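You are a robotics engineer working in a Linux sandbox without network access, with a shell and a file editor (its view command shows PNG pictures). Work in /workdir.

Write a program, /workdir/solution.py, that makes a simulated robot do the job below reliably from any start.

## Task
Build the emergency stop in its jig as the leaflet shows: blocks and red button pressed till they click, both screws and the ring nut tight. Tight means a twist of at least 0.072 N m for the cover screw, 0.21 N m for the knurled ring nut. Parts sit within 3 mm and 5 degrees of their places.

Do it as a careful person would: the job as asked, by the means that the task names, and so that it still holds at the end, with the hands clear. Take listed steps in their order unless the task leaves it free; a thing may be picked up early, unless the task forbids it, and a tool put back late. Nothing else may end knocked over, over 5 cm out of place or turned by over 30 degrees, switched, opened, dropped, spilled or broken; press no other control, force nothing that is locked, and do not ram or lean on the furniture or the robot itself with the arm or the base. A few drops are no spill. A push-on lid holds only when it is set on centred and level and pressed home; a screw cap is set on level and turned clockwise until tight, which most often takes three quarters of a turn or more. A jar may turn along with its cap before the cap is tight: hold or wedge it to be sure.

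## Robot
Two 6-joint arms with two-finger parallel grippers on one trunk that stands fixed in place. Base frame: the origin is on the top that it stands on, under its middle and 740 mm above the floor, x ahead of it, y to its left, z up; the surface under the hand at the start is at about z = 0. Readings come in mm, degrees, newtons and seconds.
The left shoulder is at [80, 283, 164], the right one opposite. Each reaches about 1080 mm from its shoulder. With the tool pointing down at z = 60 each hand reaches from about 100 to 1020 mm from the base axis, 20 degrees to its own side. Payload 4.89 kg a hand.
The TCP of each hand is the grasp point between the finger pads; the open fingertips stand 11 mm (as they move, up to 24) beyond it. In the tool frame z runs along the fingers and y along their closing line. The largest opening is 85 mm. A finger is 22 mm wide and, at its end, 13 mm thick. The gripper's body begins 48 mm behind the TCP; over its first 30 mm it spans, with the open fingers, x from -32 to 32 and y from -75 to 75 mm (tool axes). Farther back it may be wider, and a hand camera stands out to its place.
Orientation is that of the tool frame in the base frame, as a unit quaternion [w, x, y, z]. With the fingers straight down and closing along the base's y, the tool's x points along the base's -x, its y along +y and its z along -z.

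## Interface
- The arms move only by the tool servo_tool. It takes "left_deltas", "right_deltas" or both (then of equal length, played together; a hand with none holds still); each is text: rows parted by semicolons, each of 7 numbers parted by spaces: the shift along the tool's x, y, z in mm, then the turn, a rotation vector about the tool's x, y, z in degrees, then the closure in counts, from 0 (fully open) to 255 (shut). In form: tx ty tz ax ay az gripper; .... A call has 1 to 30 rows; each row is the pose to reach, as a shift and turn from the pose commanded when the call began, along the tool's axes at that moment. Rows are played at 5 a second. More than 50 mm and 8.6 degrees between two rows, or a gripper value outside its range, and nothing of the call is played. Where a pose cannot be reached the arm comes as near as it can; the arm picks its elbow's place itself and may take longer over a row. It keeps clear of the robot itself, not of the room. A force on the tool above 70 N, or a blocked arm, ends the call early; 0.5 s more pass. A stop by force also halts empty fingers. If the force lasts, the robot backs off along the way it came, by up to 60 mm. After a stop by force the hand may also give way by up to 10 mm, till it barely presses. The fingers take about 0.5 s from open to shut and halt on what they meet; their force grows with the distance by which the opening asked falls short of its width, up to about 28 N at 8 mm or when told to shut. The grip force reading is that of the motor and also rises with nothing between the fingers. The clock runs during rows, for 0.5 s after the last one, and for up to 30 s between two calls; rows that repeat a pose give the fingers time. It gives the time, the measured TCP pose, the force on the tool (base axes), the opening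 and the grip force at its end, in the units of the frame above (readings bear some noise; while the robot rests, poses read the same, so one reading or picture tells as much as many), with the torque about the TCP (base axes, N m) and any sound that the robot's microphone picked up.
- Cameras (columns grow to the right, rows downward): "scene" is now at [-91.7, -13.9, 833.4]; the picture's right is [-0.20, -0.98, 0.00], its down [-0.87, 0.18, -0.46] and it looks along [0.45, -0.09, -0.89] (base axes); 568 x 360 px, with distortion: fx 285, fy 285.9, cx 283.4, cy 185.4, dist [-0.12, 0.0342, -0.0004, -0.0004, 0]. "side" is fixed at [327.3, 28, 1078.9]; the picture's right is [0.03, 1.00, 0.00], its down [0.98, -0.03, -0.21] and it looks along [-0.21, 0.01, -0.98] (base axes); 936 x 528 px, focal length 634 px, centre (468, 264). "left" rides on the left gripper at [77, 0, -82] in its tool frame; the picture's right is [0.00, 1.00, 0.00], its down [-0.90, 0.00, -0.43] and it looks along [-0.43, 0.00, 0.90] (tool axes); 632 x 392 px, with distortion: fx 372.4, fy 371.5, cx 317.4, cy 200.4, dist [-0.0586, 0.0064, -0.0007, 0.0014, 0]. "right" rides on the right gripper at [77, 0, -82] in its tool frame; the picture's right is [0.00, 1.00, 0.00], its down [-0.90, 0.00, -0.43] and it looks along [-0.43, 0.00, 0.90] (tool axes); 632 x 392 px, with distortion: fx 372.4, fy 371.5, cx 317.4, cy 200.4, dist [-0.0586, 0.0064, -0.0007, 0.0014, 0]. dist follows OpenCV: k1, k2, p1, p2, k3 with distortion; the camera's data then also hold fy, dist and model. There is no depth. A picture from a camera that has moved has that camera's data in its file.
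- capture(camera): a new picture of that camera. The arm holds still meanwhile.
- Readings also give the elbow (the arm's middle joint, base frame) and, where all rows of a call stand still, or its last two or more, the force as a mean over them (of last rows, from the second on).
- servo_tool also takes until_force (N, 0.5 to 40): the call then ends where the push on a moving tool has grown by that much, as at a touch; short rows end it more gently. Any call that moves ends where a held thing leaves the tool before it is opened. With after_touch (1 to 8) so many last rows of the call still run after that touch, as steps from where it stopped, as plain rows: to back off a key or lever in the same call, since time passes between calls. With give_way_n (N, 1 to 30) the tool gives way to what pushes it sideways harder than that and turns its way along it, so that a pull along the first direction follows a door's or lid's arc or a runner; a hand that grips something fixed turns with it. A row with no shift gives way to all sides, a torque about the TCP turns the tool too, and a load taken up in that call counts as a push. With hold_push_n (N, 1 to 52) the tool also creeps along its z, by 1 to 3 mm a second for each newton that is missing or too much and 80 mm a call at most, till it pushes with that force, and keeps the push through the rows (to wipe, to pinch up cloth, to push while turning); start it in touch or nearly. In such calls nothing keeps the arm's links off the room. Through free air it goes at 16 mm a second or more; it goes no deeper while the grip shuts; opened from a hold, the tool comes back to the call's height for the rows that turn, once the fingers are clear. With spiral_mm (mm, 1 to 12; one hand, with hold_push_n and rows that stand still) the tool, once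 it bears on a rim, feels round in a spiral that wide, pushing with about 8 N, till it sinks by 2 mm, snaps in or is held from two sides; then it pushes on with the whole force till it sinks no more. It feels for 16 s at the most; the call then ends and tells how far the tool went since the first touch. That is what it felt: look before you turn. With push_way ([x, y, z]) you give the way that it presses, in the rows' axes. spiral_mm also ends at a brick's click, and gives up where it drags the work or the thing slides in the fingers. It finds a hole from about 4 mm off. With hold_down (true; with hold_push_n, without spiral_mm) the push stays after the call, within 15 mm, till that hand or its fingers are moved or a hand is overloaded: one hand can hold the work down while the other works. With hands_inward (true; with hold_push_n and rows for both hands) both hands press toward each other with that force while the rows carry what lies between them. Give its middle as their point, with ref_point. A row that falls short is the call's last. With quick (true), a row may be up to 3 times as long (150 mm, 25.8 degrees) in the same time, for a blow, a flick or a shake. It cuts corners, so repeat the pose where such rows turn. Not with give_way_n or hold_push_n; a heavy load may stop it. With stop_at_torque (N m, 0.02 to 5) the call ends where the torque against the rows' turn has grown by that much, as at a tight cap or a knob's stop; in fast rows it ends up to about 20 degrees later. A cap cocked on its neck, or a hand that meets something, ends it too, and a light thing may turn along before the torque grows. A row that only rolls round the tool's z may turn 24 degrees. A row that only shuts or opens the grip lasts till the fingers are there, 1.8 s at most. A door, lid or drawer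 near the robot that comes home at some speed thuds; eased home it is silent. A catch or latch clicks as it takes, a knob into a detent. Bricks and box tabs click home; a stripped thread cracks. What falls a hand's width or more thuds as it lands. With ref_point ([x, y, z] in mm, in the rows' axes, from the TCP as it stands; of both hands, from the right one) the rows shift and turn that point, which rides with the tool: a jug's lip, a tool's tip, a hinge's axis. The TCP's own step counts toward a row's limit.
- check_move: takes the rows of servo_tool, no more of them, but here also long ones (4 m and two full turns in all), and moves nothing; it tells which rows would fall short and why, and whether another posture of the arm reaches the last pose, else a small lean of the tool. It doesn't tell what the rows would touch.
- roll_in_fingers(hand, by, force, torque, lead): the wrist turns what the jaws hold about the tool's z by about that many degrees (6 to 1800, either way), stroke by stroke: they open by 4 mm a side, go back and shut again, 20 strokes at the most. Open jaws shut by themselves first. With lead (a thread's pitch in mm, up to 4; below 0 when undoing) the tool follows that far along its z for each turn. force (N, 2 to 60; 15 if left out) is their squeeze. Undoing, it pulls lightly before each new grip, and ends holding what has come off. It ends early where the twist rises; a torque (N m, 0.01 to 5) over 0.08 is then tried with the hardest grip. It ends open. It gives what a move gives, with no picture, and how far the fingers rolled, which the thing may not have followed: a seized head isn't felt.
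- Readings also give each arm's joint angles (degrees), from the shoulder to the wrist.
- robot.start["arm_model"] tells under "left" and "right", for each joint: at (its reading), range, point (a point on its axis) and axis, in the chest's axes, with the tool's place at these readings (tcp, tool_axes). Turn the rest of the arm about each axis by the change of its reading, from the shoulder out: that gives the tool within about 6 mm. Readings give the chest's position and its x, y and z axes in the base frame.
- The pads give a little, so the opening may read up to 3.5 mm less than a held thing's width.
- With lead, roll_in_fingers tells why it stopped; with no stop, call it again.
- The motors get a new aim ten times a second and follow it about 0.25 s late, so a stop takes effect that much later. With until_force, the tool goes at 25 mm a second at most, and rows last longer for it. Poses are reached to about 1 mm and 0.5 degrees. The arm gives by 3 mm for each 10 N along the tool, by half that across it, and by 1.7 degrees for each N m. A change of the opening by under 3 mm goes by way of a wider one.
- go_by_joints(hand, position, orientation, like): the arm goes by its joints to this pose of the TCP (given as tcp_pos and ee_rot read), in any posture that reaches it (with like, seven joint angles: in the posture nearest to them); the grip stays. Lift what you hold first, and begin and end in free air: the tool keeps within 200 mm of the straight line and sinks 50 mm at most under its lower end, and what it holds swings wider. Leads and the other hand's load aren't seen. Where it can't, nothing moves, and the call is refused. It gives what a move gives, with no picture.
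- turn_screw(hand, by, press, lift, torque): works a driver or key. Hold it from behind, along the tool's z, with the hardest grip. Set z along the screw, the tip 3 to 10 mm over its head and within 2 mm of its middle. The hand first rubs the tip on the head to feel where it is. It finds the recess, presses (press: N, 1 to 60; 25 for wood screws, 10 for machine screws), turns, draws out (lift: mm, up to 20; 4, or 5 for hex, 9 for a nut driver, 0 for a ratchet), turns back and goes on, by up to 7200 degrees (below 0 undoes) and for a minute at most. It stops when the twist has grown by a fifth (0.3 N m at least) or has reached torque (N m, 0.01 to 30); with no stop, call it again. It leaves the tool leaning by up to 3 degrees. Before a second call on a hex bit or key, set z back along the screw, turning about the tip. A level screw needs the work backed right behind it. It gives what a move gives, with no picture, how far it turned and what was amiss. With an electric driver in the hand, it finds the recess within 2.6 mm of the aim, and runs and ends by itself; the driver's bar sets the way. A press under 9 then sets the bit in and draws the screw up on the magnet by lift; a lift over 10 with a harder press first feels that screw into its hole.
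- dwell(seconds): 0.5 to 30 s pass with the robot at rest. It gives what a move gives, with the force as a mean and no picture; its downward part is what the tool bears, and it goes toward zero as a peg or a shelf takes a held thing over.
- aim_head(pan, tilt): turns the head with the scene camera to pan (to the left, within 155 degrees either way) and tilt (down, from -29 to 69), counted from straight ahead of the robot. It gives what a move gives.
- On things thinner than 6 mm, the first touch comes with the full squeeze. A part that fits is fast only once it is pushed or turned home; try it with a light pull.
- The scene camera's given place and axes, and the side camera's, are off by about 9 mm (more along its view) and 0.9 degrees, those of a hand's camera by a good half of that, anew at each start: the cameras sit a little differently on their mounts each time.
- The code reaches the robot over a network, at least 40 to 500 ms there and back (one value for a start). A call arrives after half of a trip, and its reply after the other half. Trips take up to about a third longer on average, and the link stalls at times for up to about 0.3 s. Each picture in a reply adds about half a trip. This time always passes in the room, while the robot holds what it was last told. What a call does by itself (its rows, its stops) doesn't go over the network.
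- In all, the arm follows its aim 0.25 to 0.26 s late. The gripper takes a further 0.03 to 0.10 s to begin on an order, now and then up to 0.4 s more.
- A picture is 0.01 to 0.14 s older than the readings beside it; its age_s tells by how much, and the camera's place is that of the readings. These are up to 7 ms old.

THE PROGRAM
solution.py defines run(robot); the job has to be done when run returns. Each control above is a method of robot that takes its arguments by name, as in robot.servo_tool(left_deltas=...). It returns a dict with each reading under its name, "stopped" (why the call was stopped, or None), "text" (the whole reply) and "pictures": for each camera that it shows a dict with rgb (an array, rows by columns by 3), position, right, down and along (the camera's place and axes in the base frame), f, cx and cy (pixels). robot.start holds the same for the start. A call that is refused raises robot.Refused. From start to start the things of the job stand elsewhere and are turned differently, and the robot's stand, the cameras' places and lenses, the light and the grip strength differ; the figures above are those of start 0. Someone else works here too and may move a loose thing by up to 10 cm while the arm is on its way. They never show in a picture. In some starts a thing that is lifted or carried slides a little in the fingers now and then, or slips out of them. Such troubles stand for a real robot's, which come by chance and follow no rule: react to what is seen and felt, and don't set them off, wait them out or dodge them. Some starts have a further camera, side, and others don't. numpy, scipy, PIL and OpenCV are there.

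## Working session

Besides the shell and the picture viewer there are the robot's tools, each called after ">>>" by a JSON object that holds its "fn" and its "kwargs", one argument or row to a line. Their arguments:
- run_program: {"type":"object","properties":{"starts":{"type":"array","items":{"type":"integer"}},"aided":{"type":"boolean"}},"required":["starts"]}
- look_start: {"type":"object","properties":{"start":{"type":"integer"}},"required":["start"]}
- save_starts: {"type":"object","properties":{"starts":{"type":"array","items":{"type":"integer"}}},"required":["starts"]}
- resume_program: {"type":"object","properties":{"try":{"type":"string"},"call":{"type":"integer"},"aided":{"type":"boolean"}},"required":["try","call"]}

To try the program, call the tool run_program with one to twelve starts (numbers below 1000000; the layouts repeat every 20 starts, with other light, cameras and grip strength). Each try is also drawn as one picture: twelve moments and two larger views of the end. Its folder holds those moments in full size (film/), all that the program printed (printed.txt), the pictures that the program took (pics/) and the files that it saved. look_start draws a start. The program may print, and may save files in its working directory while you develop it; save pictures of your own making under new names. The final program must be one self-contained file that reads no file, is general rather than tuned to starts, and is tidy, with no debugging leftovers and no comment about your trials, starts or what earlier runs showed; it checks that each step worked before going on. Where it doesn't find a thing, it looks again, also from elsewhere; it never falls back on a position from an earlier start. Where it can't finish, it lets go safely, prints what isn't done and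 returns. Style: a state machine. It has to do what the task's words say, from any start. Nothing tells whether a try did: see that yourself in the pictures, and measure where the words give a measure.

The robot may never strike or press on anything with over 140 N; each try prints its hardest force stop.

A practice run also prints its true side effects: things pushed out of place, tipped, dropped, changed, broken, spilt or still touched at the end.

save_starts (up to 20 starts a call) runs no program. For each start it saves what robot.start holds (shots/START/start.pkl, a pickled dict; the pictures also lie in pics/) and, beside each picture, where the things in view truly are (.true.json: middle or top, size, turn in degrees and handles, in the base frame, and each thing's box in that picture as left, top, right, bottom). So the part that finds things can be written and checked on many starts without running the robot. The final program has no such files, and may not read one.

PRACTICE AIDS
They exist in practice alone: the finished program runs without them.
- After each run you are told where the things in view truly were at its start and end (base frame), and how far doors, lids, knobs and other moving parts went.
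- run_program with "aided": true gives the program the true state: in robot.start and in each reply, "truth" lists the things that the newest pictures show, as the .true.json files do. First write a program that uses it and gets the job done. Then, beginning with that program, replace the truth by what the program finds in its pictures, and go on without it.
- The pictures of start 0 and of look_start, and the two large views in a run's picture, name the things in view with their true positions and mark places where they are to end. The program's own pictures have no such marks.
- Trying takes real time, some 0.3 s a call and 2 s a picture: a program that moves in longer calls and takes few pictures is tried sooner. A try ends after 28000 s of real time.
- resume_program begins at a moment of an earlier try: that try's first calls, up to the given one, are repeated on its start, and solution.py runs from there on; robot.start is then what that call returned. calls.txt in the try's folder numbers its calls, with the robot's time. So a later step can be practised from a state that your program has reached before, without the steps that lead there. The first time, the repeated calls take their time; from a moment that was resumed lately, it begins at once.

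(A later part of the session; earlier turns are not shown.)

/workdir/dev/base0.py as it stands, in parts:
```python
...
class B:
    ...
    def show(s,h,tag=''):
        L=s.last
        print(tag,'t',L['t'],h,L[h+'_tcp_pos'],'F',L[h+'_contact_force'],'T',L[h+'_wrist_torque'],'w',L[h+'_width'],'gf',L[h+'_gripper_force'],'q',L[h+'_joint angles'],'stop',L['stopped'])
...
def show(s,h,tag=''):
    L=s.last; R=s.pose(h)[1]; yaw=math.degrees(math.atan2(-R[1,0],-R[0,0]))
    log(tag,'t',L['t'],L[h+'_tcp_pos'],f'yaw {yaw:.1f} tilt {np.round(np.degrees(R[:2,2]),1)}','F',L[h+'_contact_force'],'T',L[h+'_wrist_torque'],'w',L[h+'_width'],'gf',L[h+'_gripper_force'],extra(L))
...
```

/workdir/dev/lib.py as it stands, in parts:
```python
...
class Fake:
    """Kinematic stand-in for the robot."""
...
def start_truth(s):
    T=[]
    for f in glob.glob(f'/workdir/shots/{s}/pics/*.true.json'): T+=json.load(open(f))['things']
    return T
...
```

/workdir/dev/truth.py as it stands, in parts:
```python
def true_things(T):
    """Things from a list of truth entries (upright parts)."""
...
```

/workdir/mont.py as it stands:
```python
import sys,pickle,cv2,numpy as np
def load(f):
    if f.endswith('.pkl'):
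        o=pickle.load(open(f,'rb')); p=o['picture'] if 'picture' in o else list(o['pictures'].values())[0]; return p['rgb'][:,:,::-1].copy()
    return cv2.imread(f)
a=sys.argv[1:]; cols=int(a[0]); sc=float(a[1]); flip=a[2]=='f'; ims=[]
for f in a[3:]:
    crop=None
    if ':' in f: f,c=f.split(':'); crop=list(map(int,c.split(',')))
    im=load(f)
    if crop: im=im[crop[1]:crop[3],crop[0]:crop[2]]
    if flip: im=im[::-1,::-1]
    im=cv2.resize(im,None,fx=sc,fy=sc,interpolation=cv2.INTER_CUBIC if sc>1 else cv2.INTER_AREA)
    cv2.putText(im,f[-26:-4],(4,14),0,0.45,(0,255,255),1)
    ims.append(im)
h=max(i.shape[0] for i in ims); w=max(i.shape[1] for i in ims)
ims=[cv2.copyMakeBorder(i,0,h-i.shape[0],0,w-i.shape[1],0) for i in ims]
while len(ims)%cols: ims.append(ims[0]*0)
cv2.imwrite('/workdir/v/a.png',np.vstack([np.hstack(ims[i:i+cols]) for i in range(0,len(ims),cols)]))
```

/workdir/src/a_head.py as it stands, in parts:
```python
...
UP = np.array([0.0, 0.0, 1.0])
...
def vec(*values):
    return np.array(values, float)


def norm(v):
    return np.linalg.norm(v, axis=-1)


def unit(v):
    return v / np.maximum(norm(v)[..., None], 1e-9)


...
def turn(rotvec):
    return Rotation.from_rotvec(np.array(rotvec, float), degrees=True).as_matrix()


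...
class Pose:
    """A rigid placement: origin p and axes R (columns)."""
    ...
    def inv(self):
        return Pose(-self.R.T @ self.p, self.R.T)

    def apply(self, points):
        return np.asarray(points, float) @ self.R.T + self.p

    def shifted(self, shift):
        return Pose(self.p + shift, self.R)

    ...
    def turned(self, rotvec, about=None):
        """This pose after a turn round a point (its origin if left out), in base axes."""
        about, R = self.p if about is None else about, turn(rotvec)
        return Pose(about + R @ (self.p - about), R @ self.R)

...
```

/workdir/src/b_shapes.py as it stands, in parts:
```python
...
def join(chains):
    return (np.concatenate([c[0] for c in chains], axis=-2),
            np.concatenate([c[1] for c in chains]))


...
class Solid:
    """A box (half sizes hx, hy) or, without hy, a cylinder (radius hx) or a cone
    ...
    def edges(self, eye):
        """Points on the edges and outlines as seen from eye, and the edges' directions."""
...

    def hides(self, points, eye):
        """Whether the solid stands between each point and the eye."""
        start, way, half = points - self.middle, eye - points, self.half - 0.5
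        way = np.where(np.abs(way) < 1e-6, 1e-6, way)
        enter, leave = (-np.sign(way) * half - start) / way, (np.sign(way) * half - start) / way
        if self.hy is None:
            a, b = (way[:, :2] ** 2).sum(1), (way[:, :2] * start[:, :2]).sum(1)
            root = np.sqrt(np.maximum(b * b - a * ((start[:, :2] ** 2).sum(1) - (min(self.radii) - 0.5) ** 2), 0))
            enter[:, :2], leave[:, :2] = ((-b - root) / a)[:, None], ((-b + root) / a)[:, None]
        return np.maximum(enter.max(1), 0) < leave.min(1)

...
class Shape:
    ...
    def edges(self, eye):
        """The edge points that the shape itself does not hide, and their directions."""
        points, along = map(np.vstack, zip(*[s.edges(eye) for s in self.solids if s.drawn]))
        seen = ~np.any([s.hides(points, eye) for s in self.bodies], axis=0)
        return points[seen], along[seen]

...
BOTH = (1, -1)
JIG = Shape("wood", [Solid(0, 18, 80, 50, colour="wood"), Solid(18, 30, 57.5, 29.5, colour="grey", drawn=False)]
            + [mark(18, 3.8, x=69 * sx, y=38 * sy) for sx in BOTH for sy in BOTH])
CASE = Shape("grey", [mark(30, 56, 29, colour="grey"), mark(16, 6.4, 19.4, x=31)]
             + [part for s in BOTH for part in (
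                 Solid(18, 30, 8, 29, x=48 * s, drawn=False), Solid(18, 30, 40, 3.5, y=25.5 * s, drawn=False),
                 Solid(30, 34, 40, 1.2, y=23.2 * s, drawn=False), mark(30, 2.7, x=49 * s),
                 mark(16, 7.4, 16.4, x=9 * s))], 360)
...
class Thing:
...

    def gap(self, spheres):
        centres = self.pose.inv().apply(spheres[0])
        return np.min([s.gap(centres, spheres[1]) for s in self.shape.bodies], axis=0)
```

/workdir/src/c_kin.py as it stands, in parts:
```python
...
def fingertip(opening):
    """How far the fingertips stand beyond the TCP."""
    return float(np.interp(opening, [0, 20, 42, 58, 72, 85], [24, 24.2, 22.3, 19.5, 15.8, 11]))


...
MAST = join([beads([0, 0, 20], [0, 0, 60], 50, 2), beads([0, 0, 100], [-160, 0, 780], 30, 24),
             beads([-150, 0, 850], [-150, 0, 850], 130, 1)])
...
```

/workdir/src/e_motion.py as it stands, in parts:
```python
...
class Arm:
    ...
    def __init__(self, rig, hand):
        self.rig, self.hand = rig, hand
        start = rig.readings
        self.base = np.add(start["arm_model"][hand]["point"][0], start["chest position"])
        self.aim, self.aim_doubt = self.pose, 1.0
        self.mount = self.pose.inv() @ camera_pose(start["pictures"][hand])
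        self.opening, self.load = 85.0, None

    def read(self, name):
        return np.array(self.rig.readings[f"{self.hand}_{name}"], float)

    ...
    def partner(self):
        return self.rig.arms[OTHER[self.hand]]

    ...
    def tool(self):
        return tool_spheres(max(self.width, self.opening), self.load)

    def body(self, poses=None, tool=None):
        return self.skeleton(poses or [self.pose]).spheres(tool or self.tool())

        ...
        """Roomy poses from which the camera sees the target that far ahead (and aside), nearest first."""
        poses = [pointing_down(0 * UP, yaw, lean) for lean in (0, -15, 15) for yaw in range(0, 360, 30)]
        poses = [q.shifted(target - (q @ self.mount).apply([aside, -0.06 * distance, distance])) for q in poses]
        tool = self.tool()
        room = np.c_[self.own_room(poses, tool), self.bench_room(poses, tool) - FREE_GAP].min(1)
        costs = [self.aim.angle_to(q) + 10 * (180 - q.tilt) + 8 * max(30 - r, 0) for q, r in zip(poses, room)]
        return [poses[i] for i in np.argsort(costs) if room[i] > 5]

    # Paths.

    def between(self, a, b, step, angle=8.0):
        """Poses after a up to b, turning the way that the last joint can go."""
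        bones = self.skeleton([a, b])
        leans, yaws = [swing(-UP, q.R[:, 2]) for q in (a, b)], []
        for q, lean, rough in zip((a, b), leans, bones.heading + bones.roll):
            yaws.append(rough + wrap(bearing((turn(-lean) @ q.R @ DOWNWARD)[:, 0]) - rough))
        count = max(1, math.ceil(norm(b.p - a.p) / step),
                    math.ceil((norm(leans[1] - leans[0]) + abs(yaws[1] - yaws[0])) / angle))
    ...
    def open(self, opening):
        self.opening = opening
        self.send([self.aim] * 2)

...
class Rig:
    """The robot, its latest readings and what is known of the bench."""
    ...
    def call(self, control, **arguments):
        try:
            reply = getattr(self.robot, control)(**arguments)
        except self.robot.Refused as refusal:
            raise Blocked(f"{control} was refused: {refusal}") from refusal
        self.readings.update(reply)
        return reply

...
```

>>> {"fn": "run_program", "kwargs": {
  "starts": [14,15,16,17,18,19],
  "aided": true
}}

```text
start 14: the program ran to its end; ended at 165 s after 60 calls; force stops 0; side effects: none; picture: runs/032_start14/film.png
truly, at the start (base frame, mm): switch cover middle [271.0, 350.0, 25.0], turned -1.0 degrees; legend ring middle [158.0, -65.0, 44.0], turned -90.0 degrees; contact block middle [280.0, 128.0, 21.0], turned -174.0 degrees; contact block middle [-4.0, 159.0, 21.0], turned 168.0 degrees; terminal block middle [24.0, 259.0, 20.0], turned -56.0 degrees; knurled ring nut middle [161.0, -132.0, 36.0], turned 89.0 degrees; mushroom button middle [95.0, -145.0, 38.0], turned 90.0 degrees; leaflet middle [449.0, 42.0, 133.0], turned -82.0 degrees; cross screwdriver middle [246.0, -111.0, 15.0], turned -81.0 degrees; switch case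 middle [130.0, 149.0, 20.0], turned -90.0 degrees
truly, at the end (base frame, mm): switch cover middle [271.0, 350.0, 25.0], turned -1.0 degrees; legend ring middle [158.0, -65.0, 44.0], turned -90.0 degrees; contact block middle [280.0, 128.0, 21.0], turned -174.0 degrees; contact block middle [-4.0, 159.0, 21.0], turned 168.0 degrees; terminal block middle [24.0, 259.0, 20.0], turned -56.0 degrees; knurled ring nut middle [161.0, -132.0, 36.0], turned 89.0 degrees; mushroom button middle [95.0, -145.0, 38.0], turned 90.0 degrees; cross screwdriver middle [246.0, -111.0, 15.0], turned -81.0 degrees; leaflet middle [449.0, 42.0, 133.0], turned -82.0 degrees; switch case middle [130.0, 149.0, 20.0], turned -90.0 degrees

start 15: the program ran to its end; ended at 155 s after 58 calls; force stops 0; side effects: none; picture: runs/032_start15/film.png
truly, at the start (base frame, mm): switch cover middle [98.0, 230.0, 25.0], turned -22.0 degrees; legend ring middle [158.0, -165.0, 44.0], turned -90.0 degrees; contact block middle [232.0, -23.0, 21.0], turned 145.0 degrees; contact block middle [228.0, 193.0, 21.0], turned 27.0 degrees; terminal block middle [227.0, 47.0, 20.0], turned 173.0 degrees; knurled ring nut middle [160.0, -238.0, 36.0], turned -9.0 degrees; mushroom button middle [95.0, -245.0, 38.0], turned 90.0 degrees; leaflet middle [481.0, 126.0, 133.0], turned -98.0 degrees
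truly, at the end (base frame, mm): switch cover middle [98.0, 230.0, 25.0], turned -22.0 degrees; legend ring middle [158.0, -165.0, 44.0], turned -90.0 degrees; contact block middle [232.0, -23.0, 21.0], turned 145.0 degrees; contact block middle [228.0, 193.0, 21.0], turned 27.0 degrees; terminal block middle [227.0, 47.0, 20.0], turned 173.0 degrees; cover screw middle [90.0, -150.0, 27.0], turned 90.0 degrees; cover screw middle [90.0, -190.0, 27.0], turned 90.0 degrees; knurled ring nut middle [160.0, -238.0, 36.0], turned -9.0 degrees; mushroom button middle [95.0, -245.0, 38.0], turned 90.0 degrees; cross screwdriver middle [265.0, -199.0, 15.0], turned -99.0 degrees; switch case middle [130.0, 49.0, 20.0], turned -90.0 degrees

start 16: the program ran to its end; ended at 177 s after 60 calls; force stops 0; side effects: none; picture: runs/032_start16/film.png
truly, at the start (base frame, mm): switch cover middle [90.0, -115.0, 25.0], turned 49.0 degrees; legend ring middle [192.0, 215.0, 44.0], turned 90.0 degrees; contact block middle [253.0, -402.0, 21.0], turned -58.0 degrees; contact block middle [317.0, -174.0, 21.0], turned 114.0 degrees; terminal block middle [218.0, 97.0, 20.0], turned 54.0 degrees; knurled ring nut middle [188.0, 280.0, 36.0], turned -126.0 degrees; mushroom button middle [255.0, 295.0, 38.0], turned -90.0 degrees
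truly, at the end (base frame, mm): switch cover middle [90.0, -115.0, 25.0], turned 49.0 degrees; legend ring middle [192.0, 215.0, 44.0], turned 90.0 degrees; contact block middle [253.0, -402.0, 21.0], turned -58.0 degrees; contact block middle [317.0, -174.0, 21.0], turned 114.0 degrees; terminal block middle [218.0, 97.0, 20.0], turned 54.0 degrees; cover screw middle [260.0, 200.0, 27.0], turned -90.0 degrees; cover screw middle [260.0, 240.0, 27.0], turned -90.0 degrees; knurled ring nut middle [188.0, 280.0, 36.0], turned -126.0 degrees; mushroom button middle [255.0, 295.0, 38.0], turned -90.0 degrees; cross screwdriver middle [81.0, 238.0, 15.0], turned 72.0 degrees; switch case middle [220.0, 1.0, 20.0], turned 90.0 degrees; leaflet middle [-174.0, 49.0, 133.0], turned 86.0 degrees

start 17: the program ran to its end; ended at 161 s after 60 calls; force stops 0; side effects: none; picture: runs/032_start17/film.png
truly, at the start (base frame, mm): switch cover middle [267.0, -263.0, 25.0], turned -63.0 degrees; legend ring middle [142.0, 165.0, 44.0], turned 90.0 degrees; contact block middle [315.0, -386.0, 21.0], turned 92.0 degrees; contact block middle [105.0, -292.0, 21.0], turned 167.0 degrees; terminal block middle [84.0, -178.0, 20.0], turned 117.0 degrees; knurled ring nut middle [146.0, 248.0, 36.0], turned 27.0 degrees; mushroom button middle [205.0, 245.0, 38.0], turned -90.0 degrees; switch case middle [170.0, -49.0, 20.0], turned 90.0 degrees
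truly, at the end (base frame, mm): switch cover middle [267.0, -263.0, 25.0], turned -63.0 degrees; legend ring middle [142.0, 165.0, 44.0], turned 90.0 degrees; contact block middle [315.0, -386.0, 21.0], turned 92.0 degrees; terminal block middle [84.0, -178.0, 20.0], turned 117.0 degrees; cover screw middle [210.0, 150.0, 27.0], turned -90.0 degrees; cover screw middle [210.0, 190.0, 27.0], turned -90.0 degrees; knurled ring nut middle [146.0, 248.0, 36.0], turned 27.0 degrees; mushroom button middle [205.0, 245.0, 38.0], turned -90.0 degrees; cross screwdriver middle [23.0, 206.0, 15.0], turned 63.0 degrees; switch case middle [170.0, -49.0, 20.0], turned 90.0 degrees; leaflet middle [-189.0, 82.0, 133.0], turned 94.0 degrees

start 18: the program ran to its end; ended at 171 s after 64 calls; force stops 0; side effects: none; picture: runs/032_start18/film.png
truly, at the start (base frame, mm): switch cover middle [263.0, 54.0, 25.0], turned 52.0 degrees; legend ring middle [158.0, -165.0, 44.0], turned -90.0 degrees; contact block middle [62.0, 242.0, 21.0], turned 28.0 degrees; contact block middle [218.0, 215.0, 21.0], turned -34.0 degrees; terminal block middle [31.0, 87.0, 20.0], turned 19.0 degrees; knurled ring nut middle [154.0, -241.0, 36.0], turned 73.0 degrees; mushroom button middle [95.0, -245.0, 38.0], turned 90.0 degrees; cross screwdriver middle [307.0, -180.0, 15.0], turned -55.0 degrees; leaflet middle [517.0, 54.0, 133.0], turned -87.0 degrees
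truly, at the end (base frame, mm): switch cover middle [263.0, 54.0, 25.0], turned 52.0 degrees; legend ring middle [158.0, -165.0, 44.0], turned -90.0 degrees; contact block middle [62.0, 242.0, 21.0], turned 28.0 degrees; contact block middle [218.0, 215.0, 21.0], turned -34.0 degrees; terminal block middle [31.0, 87.0, 20.0], turned 19.0 degrees; cover screw middle [90.0, -150.0, 27.0], turned 90.0 degrees; cover screw middle [90.0, -190.0, 27.0], turned 90.0 degrees; knurled ring nut middle [154.0, -241.0, 36.0], turned 73.0 degrees; mushroom button middle [95.0, -245.0, 38.0], turned 90.0 degrees; cross screwdriver middle [307.0, -180.0, 15.0], turned -55.0 degrees; switch case middle [130.0, 49.0, 20.0], turned -90.0 degrees; leaflet middle [517.0, 54.0, 133.0], turned -87.0 degrees

start 19: the program ran to its end; ended at 183 s after 64 calls; force stops 0; side effects: none; picture: runs/032_start19/film.png
truly, at the start (base frame, mm): switch cover middle [161.0, 244.0, 25.0], turned -97.0 degrees; legend ring middle [158.0, -165.0, 44.0], turned -90.0 degrees; contact block middle [334.0, 222.0, 21.0], turned 28.0 degrees; contact block middle [234.0, 153.0, 21.0], turned -123.0 degrees; terminal block middle [270.0, 2.0, 20.0], turned -40.0 degrees; knurled ring nut middle [155.0, -238.0, 36.0], turned 91.0 degrees; mushroom button middle [95.0, -245.0, 38.0], turned 90.0 degrees; leaflet middle [512.0, 101.0, 133.0], turned -82.0 degrees; cross screwdriver middle [237.0, -174.0, 15.0], turned -99.0 degrees
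truly, at the end (base frame, mm): switch cover middle [161.0, 244.0, 25.0], turned -97.0 degrees; legend ring middle [158.0, -165.0, 44.0], turned -90.0 degrees; contact block middle [334.0, 222.0, 21.0], turned 28.0 degrees; contact block middle [234.0, 153.0, 21.0], turned -123.0 degrees; terminal block middle [270.0, 2.0, 20.0], turned -40.0 degrees; cover screw middle [90.0, -150.0, 27.0], turned 90.0 degrees; cover screw middle [90.0, -190.0, 27.0], turned 90.0 degrees; knurled ring nut middle [155.0, -238.0, 36.0], turned 91.0 degrees; mushroom button middle [95.0, -245.0, 38.0], turned 90.0 degrees; cross screwdriver middle [237.0, -174.0, 15.0], turned -99.0 degrees; switch case middle [130.0, 49.0, 20.0], turned -90.0 degrees; leaflet middle [512.0, 101.0, 133.0], turned -82.0 degrees
```

```bash
cd /workdir; grep -l -E "Traceback|arm " runs/03[012]_start*/log.txt; grep -h -E "Error|Blocked|arm " runs/03[012]_start*/log.txt; python3 mont.py 5 0.6 n $(for s in 0 1 3 4 5 8 9 10 11 12 13; do echo runs/031_start$s/sl180.pkl; done; for s in 14 15 16 17 18 19; do echo runs/032_start$s/sr180.pkl; done) runs/031_start{0,1,3}/sr180.pkl
```

```text
(no output)
```

View /workdir/v/a.png

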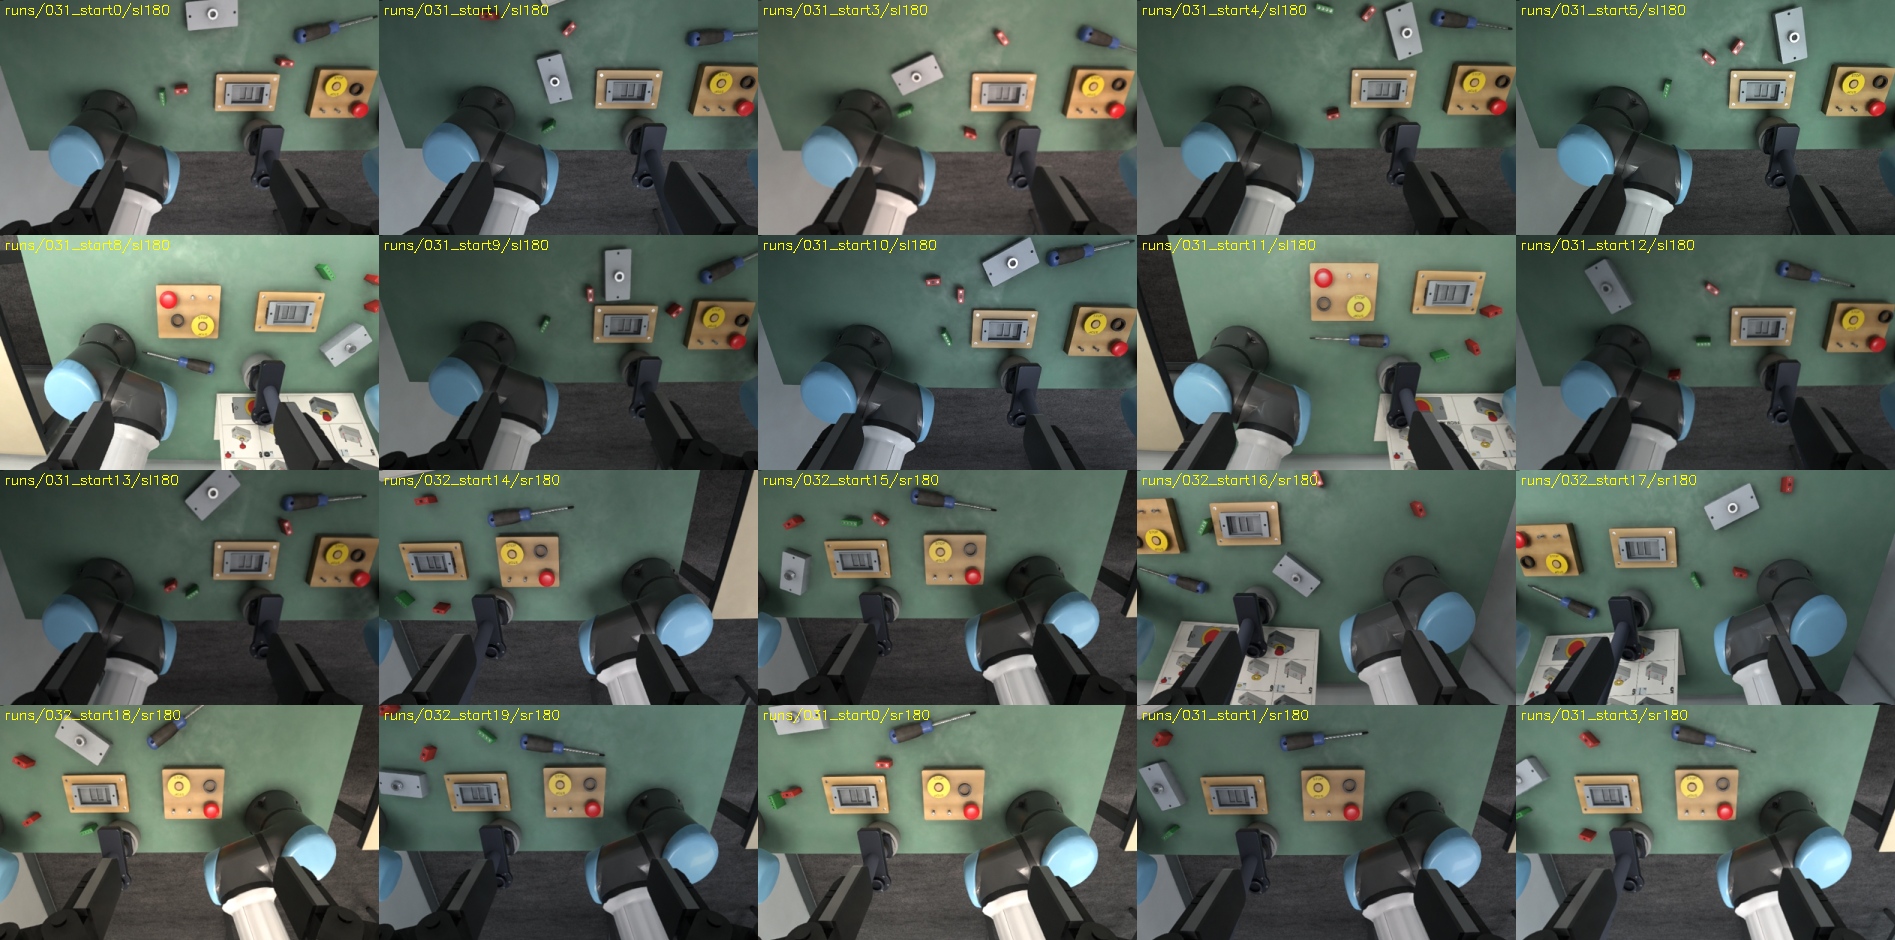

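```bash
cd /workdir; cat > src/d_vision.py <<'E'


# ------------------------------------------------------------------ vision

def camera_pose(picture):
    u, _, vt = np.linalg.svd(np.c_[picture["right"], picture["down"], picture["along"]])
    return Pose(np.array(picture["position"], float), u @ vt)


def finger_solids(opening):
    tip, pad = fingertip(opening), opening / 2
    return [solid for s in BOTH for solid in (Solid(tip - 40, tip, 11, 6.5, y=s * (pad + 6.5)),
                                              Solid(tip - 62, tip - 22, 14, 9, y=s * (pad + 13)),
                                              Solid(tip - 68, tip - 38, 18, 17, y=s * (pad + 17)))]


class View:
    """A picture from a hand's camera; blind marks what the robot itself hides."""

    def __init__(self, picture, arm, robot_spheres):
        self.rgb, self.arm, self.tool = picture["rgb"].astype(np.float32), arm, arm.pose
        self.size = vec(*self.rgb.shape[1::-1])
        self.focal = vec(picture["f"], picture.get("fy", picture["f"]))
        self.centre = vec(picture["cx"], picture["cy"])
        self.dist = np.array(picture.get("dist", np.zeros(5)), float)
        fingers = self.paint(self.tool.apply(s.corners) for s in finger_solids(arm.width))
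        self.blind = cv2.dilate(fingers, np.ones((5, 5), np.uint8))
        centres, radii = self.pose.inv().apply(robot_spheres[0]), robot_spheres[1]
        for centre, radius in zip(centres, radii):
            if centre[2] > 1.5 * radius and norm(centre[:2]) < 1.3 * centre[2] + radius:
                u, v = self.pixels(centre[None])[0]
                cv2.circle(self.blind, (int(u), int(v)), int(self.focal[0] * radius / centre[2]), 1, -1)

    @property
    def pose(self):
        return self.tool @ self.arm.mount

    def pixels(self, points):
        """Where points given in the camera's frame show."""
        k1, k2, p1, p2, k3 = self.dist
        x, y = (points[:, :2] / np.maximum(points[:, 2:], 5)).T
        r = np.minimum(x * x + y * y, 2.0)
        gain = 1 + r * (k1 + r * (k2 + r * k3))
        return np.c_[x * gain + 2 * p1 * x * y + p2 * (r + 2 * x * x),
                     y * gain + 2 * p2 * x * y + p1 * (r + 2 * y * y)] * self.focal + self.centre

    def project(self, points):
        return self.pixels(self.pose.inv().apply(points))

    def hit(self, pixel, z):
        """The point at height z that shows at this pixel, or None."""
        lens = np.array([[self.focal[0], 0, self.centre[0]], [0, self.focal[1], self.centre[1]], UP])
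        pose = self.pose
        ray = pose.R @ np.append(cv2.undistortPoints(np.reshape(pixel, (1, 1, 2)), lens, self.dist), 1)
        return pose.p + ray * (z - pose.p[2]) / ray[2] if ray[2] < -0.3 else None

    def paint(self, clouds):
        """A mask of the convex outlines of these sets of points."""
        mask = np.zeros(self.rgb.shape[:2], np.uint8)
        for cloud in clouds:
            fill_outline(mask, self.project(cloud))
        return mask

    def shows(self, pixels, border=6):
        inside = ((pixels > border) & (pixels < self.size - 1 - border)).all(1)
        u, v = np.clip(pixels, 0, self.size - 1).astype(int).T
        return inside & (self.blind[v, u] == 0)

    def nearest_edges(self, pixels, normals, reach):
        """For each pixel: how far along its normal the likeliest edge lies, and how strong it is."""
        steps, profiles = np.arange(-reach - 2.5, reach + 2.6, 0.5), 0
        for side in (-1, 0, 1):
            spots = pixels[:, None] + steps[:, None] * normals[:, None] + side * (normals[:, ::-1] * (1, -1))[:, None]
            profiles += cv2.remap(self.rgb, spots.astype(np.float32), None, cv2.INTER_CUBIC,
                                  borderMode=cv2.BORDER_REPLICATE) / 3
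        slope = 2 * norm(gaussian_filter1d(profiles, 1.2, axis=1, order=1)) * 110 / max(self.rgb[::8, ::8].mean(), 40)
        before, here, after = slope[:, :-2], slope[:, 1:-1], slope[:, 2:]
        steps = steps[1:-1]
        peaks = here * ((here > before) & (here >= after) & (np.abs(steps) <= reach))
        best = np.arange(len(pixels)), (np.sqrt(peaks) * np.exp(-0.5 * (steps / reach) ** 2)).argmax(1)
        between = 0.5 * (before - after)[best] / np.minimum((before - 2 * here + after)[best], -1e-6)
        return steps[best[1]] + 0.5 * np.clip(between, -1, 1), peaks[best]


def fill_outline(mask, pixels, value=1):
    corners = np.round(np.clip(pixels, -3000, 3000) * 16).astype(np.int32)
    cv2.fillConvexPoly(mask, cv2.convexHull(corners), value, shift=4)


@dataclass
class Sighting:
    """A shape in a view; place(x) gives the poses of camera and shape for the unknowns x."""
    view: View
    shape: Shape
    place: callable
    covers: list = ()       # things that may stand before it

    def in_camera(self, x):
        eye, pose = self.place(x)
        return eye.inv() @ pose

    def matches(self, x, reach):
        """The shape's edge points in sight, with the pixels, normals and weights of the edges found for them."""
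        view, (eye, pose), seen = self.view, self.place(x), self.in_camera(x)
        points, along = self.shape.edges(seen.inv().p)
        pixels = view.pixels(seen.apply(points))
        normals = unit(view.pixels(seen.apply(points + 0.2 * along)) - pixels)[:, ::-1] * (-1, 1)
        keep = view.shows(pixels)
        for thing in self.covers:
            keep &= ~thing.hides(pose.apply(points), eye.p)
        if not keep.any():
            return points[keep], pixels[keep], normals[keep], np.zeros(0)
        offsets, strengths = view.nearest_edges(pixels[keep], normals[keep], reach)
        weights = np.clip((strengths - 3) / 12, 0, 1)
        return points[keep], pixels[keep] + offsets[:, None] * normals[keep], normals[keep], weights


def fit_edges(sightings, spread, reaches=(5, 3, 2, 1.5)):
    """The unknowns (zero, give or take spread) that lay the shapes' edges on those in the
    pictures, and for each sighting how many of its edge points then agree, of how many."""
    x, spread = np.zeros(len(spread)), np.array(spread, float)

    def misses(at):
        return [((s.view.pixels(s.in_camera(at).apply(points)) - pixels) * normals).sum(1)
                for s, (points, pixels, normals, _) in zip(sightings, found)]

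    for reach in reaches:
        found = [s.matches(x, reach) for s in sightings]
        first = np.concatenate(misses(x))
        slopes = np.array([np.concatenate(misses(x + 0.01 * e)) - first for e in np.eye(len(x))]).T / 0.01
        weights, step = np.concatenate([f[3] for f in found]), 0 * x
        for scale in np.geomspace(reach, max(0.3, reach / 5), 6):
            weighted = slopes.T * weights / (1 + ((first + slopes @ step) / scale) ** 2)
            step = -np.linalg.solve(weighted @ slopes + np.diag(0.25 / spread**2),
                                    weighted @ first + 0.25 * x / spread**2)
        x = x + step
    return x, [(float((np.minimum(3 * f[3], 1) * (np.abs(m) < 0.8)).sum()), len(m)) for m, f in zip(misses(x), found)]


def slid(pose, x):
    """The pose moved over the bench by x[0], x[1] and turned about the vertical by x[2]."""
    return pose.turned(x[2] * UP).shifted(vec(x[0], x[1], 0))
E
python3 - <<'E'
s=open('/workdir/src/b_shapes.py').read()
s=s.replace('''    def gap(self, spheres):
        centres = self.pose''','''    def hides(self, points, eye):
        back = self.pose.inv()
        return np.any([s.hides(back.apply(points), back.apply(eye)) for s in self.shape.bodies], axis=0)

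    def gap(self, spheres):
        centres = self.pose''')
open('/workdir/src/b_shapes.py','w').write(s)
s=open('/workdir/src/e_motion.py').read()
s=s.replace('''    # Paths.
''','''    def view_of(self, picture):
        return View(picture, self, join([(c[0], r) for c, r in self.body()[:3] + self.partner.body()] + [MAST]))

    def look(self):
        return self.view_of(self.rig.call("capture", camera=self.hand)["pictures"][self.hand])

    # Paths.
''')
open('/workdir/src/e_motion.py','w').write(s)
E
cat >> dev/lib.py <<'E'
def rundir(s): return glob.glob(f'/workdir/runs/03[012]_start{s}')[0]
DRV={2:(57,198,78),3:(256,-220,-103),8:(31,228,77),11:(99,131,89),15:(265,-199,-99),16:(81,238,72),17:(23,206,63)}
LEAF={2:(-196,-12,90),8:(-177,-96,90),16:(-174,49,86),17:(-189,82,94)}
def load_rig(s):
    st=pickle.load(open(rundir(s)+'/start.pkl','rb')); T=start_truth(s)
    if s in DRV: T.append(dict(name='driver',centre=[*DRV[s][:2],15],yaw=DRV[s][2]))
    if s in LEAF: T.append(dict(name='leaflet',centre=[*LEAF[s][:2],133],yaw=LEAF[s][2]))
    rig=Rig(Fake(st),true_things(T)); rig.floor=0; rig.dir=rundir(s)
    f=f'/workdir/dev/mount{s}.pkl'
    rig.good={h:Pose(*v) for h,v in pickle.load(open(f,'rb')).items()} if os.path.exists(f) else None
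    return rig
def load_view(rig,name):
    o=pickle.load(open(name if '/' in name else f'{rig.dir}/{name}.pkl','rb')); rig.readings.update(o['readings']); a=rig.arms[o['hand']]; a.opening=0
    v=a.view_of(o['picture']); v.truth=o.get('truth'); return v
def overlay(v,items,sc=2,box=None,blind=False):
    im=v.rgb[:,:,::-1].astype(np.uint8).copy()
    if blind: cv2.drawContours(im,cv2.findContours(v.blind,cv2.RETR_LIST,cv2.CHAIN_APPROX_NONE)[0],-1,(0,255,255),1)
    im=cv2.resize(im,None,fx=sc,fy=sc,interpolation=cv2.INTER_CUBIC); U=[]
    for shape,pose in items:
        uv=v.project(pose.apply(shape.edges(pose.inv().apply(v.pose.p))[0])); U.append(uv)
        for q in uv: cv2.circle(im,tuple(np.round(((np.clip(q,-999,999)+.5)*sc-.5)*8).astype(int)),8,(255,0,255),-1,cv2.LINE_AA,3)
    if box:
        c=np.clip(((U[0].min(0)+U[0].max(0))/2*sc).astype(int),0,v.size.astype(int)*sc); im=cv2.copyMakeBorder(im,box,box,box,box,0); im=im[c[1]+box//2:c[1]+box//2+box,c[0]+box//2:c[0]+box//2+box]
    return im
def sheet(ims,cols,f='/workdir/v/a.png'):
    ims=list(ims)
    while len(ims)%cols: ims.append(ims[0]*0)
    cv2.imwrite(f,np.vstack([np.hstack(ims[i:i+cols]) for i in range(0,len(ims),cols)]))
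E
cat > dev/t_cal.py <<'E'
exec(open('/workdir/dev/lib.py').read())
def calib(arm,views,jig,case,things):
    mount=arm.mount; S=[]
    for v in views:
        for t,k in((jig,6),(case,9)):
            S.append(Sighting(v,t.shape,lambda x,v=v,t=t,k=k:(v.tool@mount@Pose(x[:3],turn(x[3:6])),slid(t.pose,x[k:k+3] if k==6 else x[6:9]+x[9:12])),[o for o in things if o not in(jig,case)]))
    x,q=fit_edges(S,[5,5,8,1,1,1,5,5,3,.7,.7,.7],(14,10,7,5,3,2,1.5,1.5))
    return mount@Pose(x[:3],turn(x[3:6])),x,q
ims=[]
for s in map(int,sys.argv[1:]):
    rig=load_rig(s); by={t.name:t for t in rig.things}; out={}
    for h,a in rig.arms.items():
        V=[load_view(rig,f'j{h[0]}{k}') for k in range(5)]; t0=time.time()
        m,x,q=calib(a,V,by['jig'],by['case'],rig.things); t1=time.time()
        m4,x4,_=calib(a,V[:4],by['jig'],by['case'],rig.things)
        print(s,h[0],x,np.round([a/max(b,1) for a,b in q],1),'d4',np.round(abs(x4-x)[:6],2),round(t1-t0,1)); a.mount=m; out[h]=(m.p,m.R)
        ims.append(overlay(V[1],[(JIG,slid(by['jig'].pose,x[6:9])),(CASE,slid(by['case'].pose,x[6:9]+x[9:12]))],2,620))
    pickle.dump(out,open(f'/workdir/dev/mount{s}.pkl','wb'))
sheet(ims[:6],3)
E
export OMP_NUM_THREADS=1; python3 dev/t_cal.py 0 2 8
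```

```text
0 l [ -3.08   0.72 -12.59   0.34  -0.33   0.17   0.04  -0.09   0.06   0.     0.02   0.04] [0.7 0.9 0.7 1.  0.8 0.8 0.7 1.  0.8 1. ] d4 [0.09 0.09 0.07 0.02 0.02 0.02] 1.3
0 r [-0.68  0.5  -1.6  -0.5   0.16  0.09  0.06 -0.03  0.04  0.02  0.04  0.02] [0.8 1.  0.7 1.  0.8 0.9 0.7 1.  0.7 1. ] d4 [0.4  0.19 0.16 0.04 0.08 0.06] 1.3
2 l [ -1.81   0.66 -11.88   0.35  -0.35   0.42  -0.     0.04  -0.13   0.04   0.05   0.06] [0.8 1.  0.8 1.  0.9 1.  0.7 1.  0.8 1. ] d4 [0.17 0.35 0.09 0.07 0.03 0.09] 1.3
2 r [ 3.72 -4.25 -9.9   0.15 -0.34  0.26 -0.07 -0.01 -0.08  0.07  0.02 -0.01] [0.8 0.9 0.7 1.  0.9 1.  0.8 1.  0.8 1. ] d4 [0.64 0.27 0.18 0.06 0.13 0.04] 1.3
8 l [-2.01 -1.47  0.36 -0.    0.09 -0.23  0.   -0.01  0.12  0.03  0.02  0.01] [0.8 0.9 0.7 0.9 0.8 1.  0.7 1.  1.  0.9] d4 [0.06 0.33 0.09 0.07 0.01 0.07] 1.3
8 r [-0.03  2.99  3.14 -0.01 -0.12 -0.11  0.03  0.2  -0.17  0.02  0.03 -0.  ] [0.8 1.  0.7 1.  0.8 1.  0.7 1.  0.8 1. ] d4 [0.31 0.07 0.02 0.02 0.07 0.02] 1.4
```

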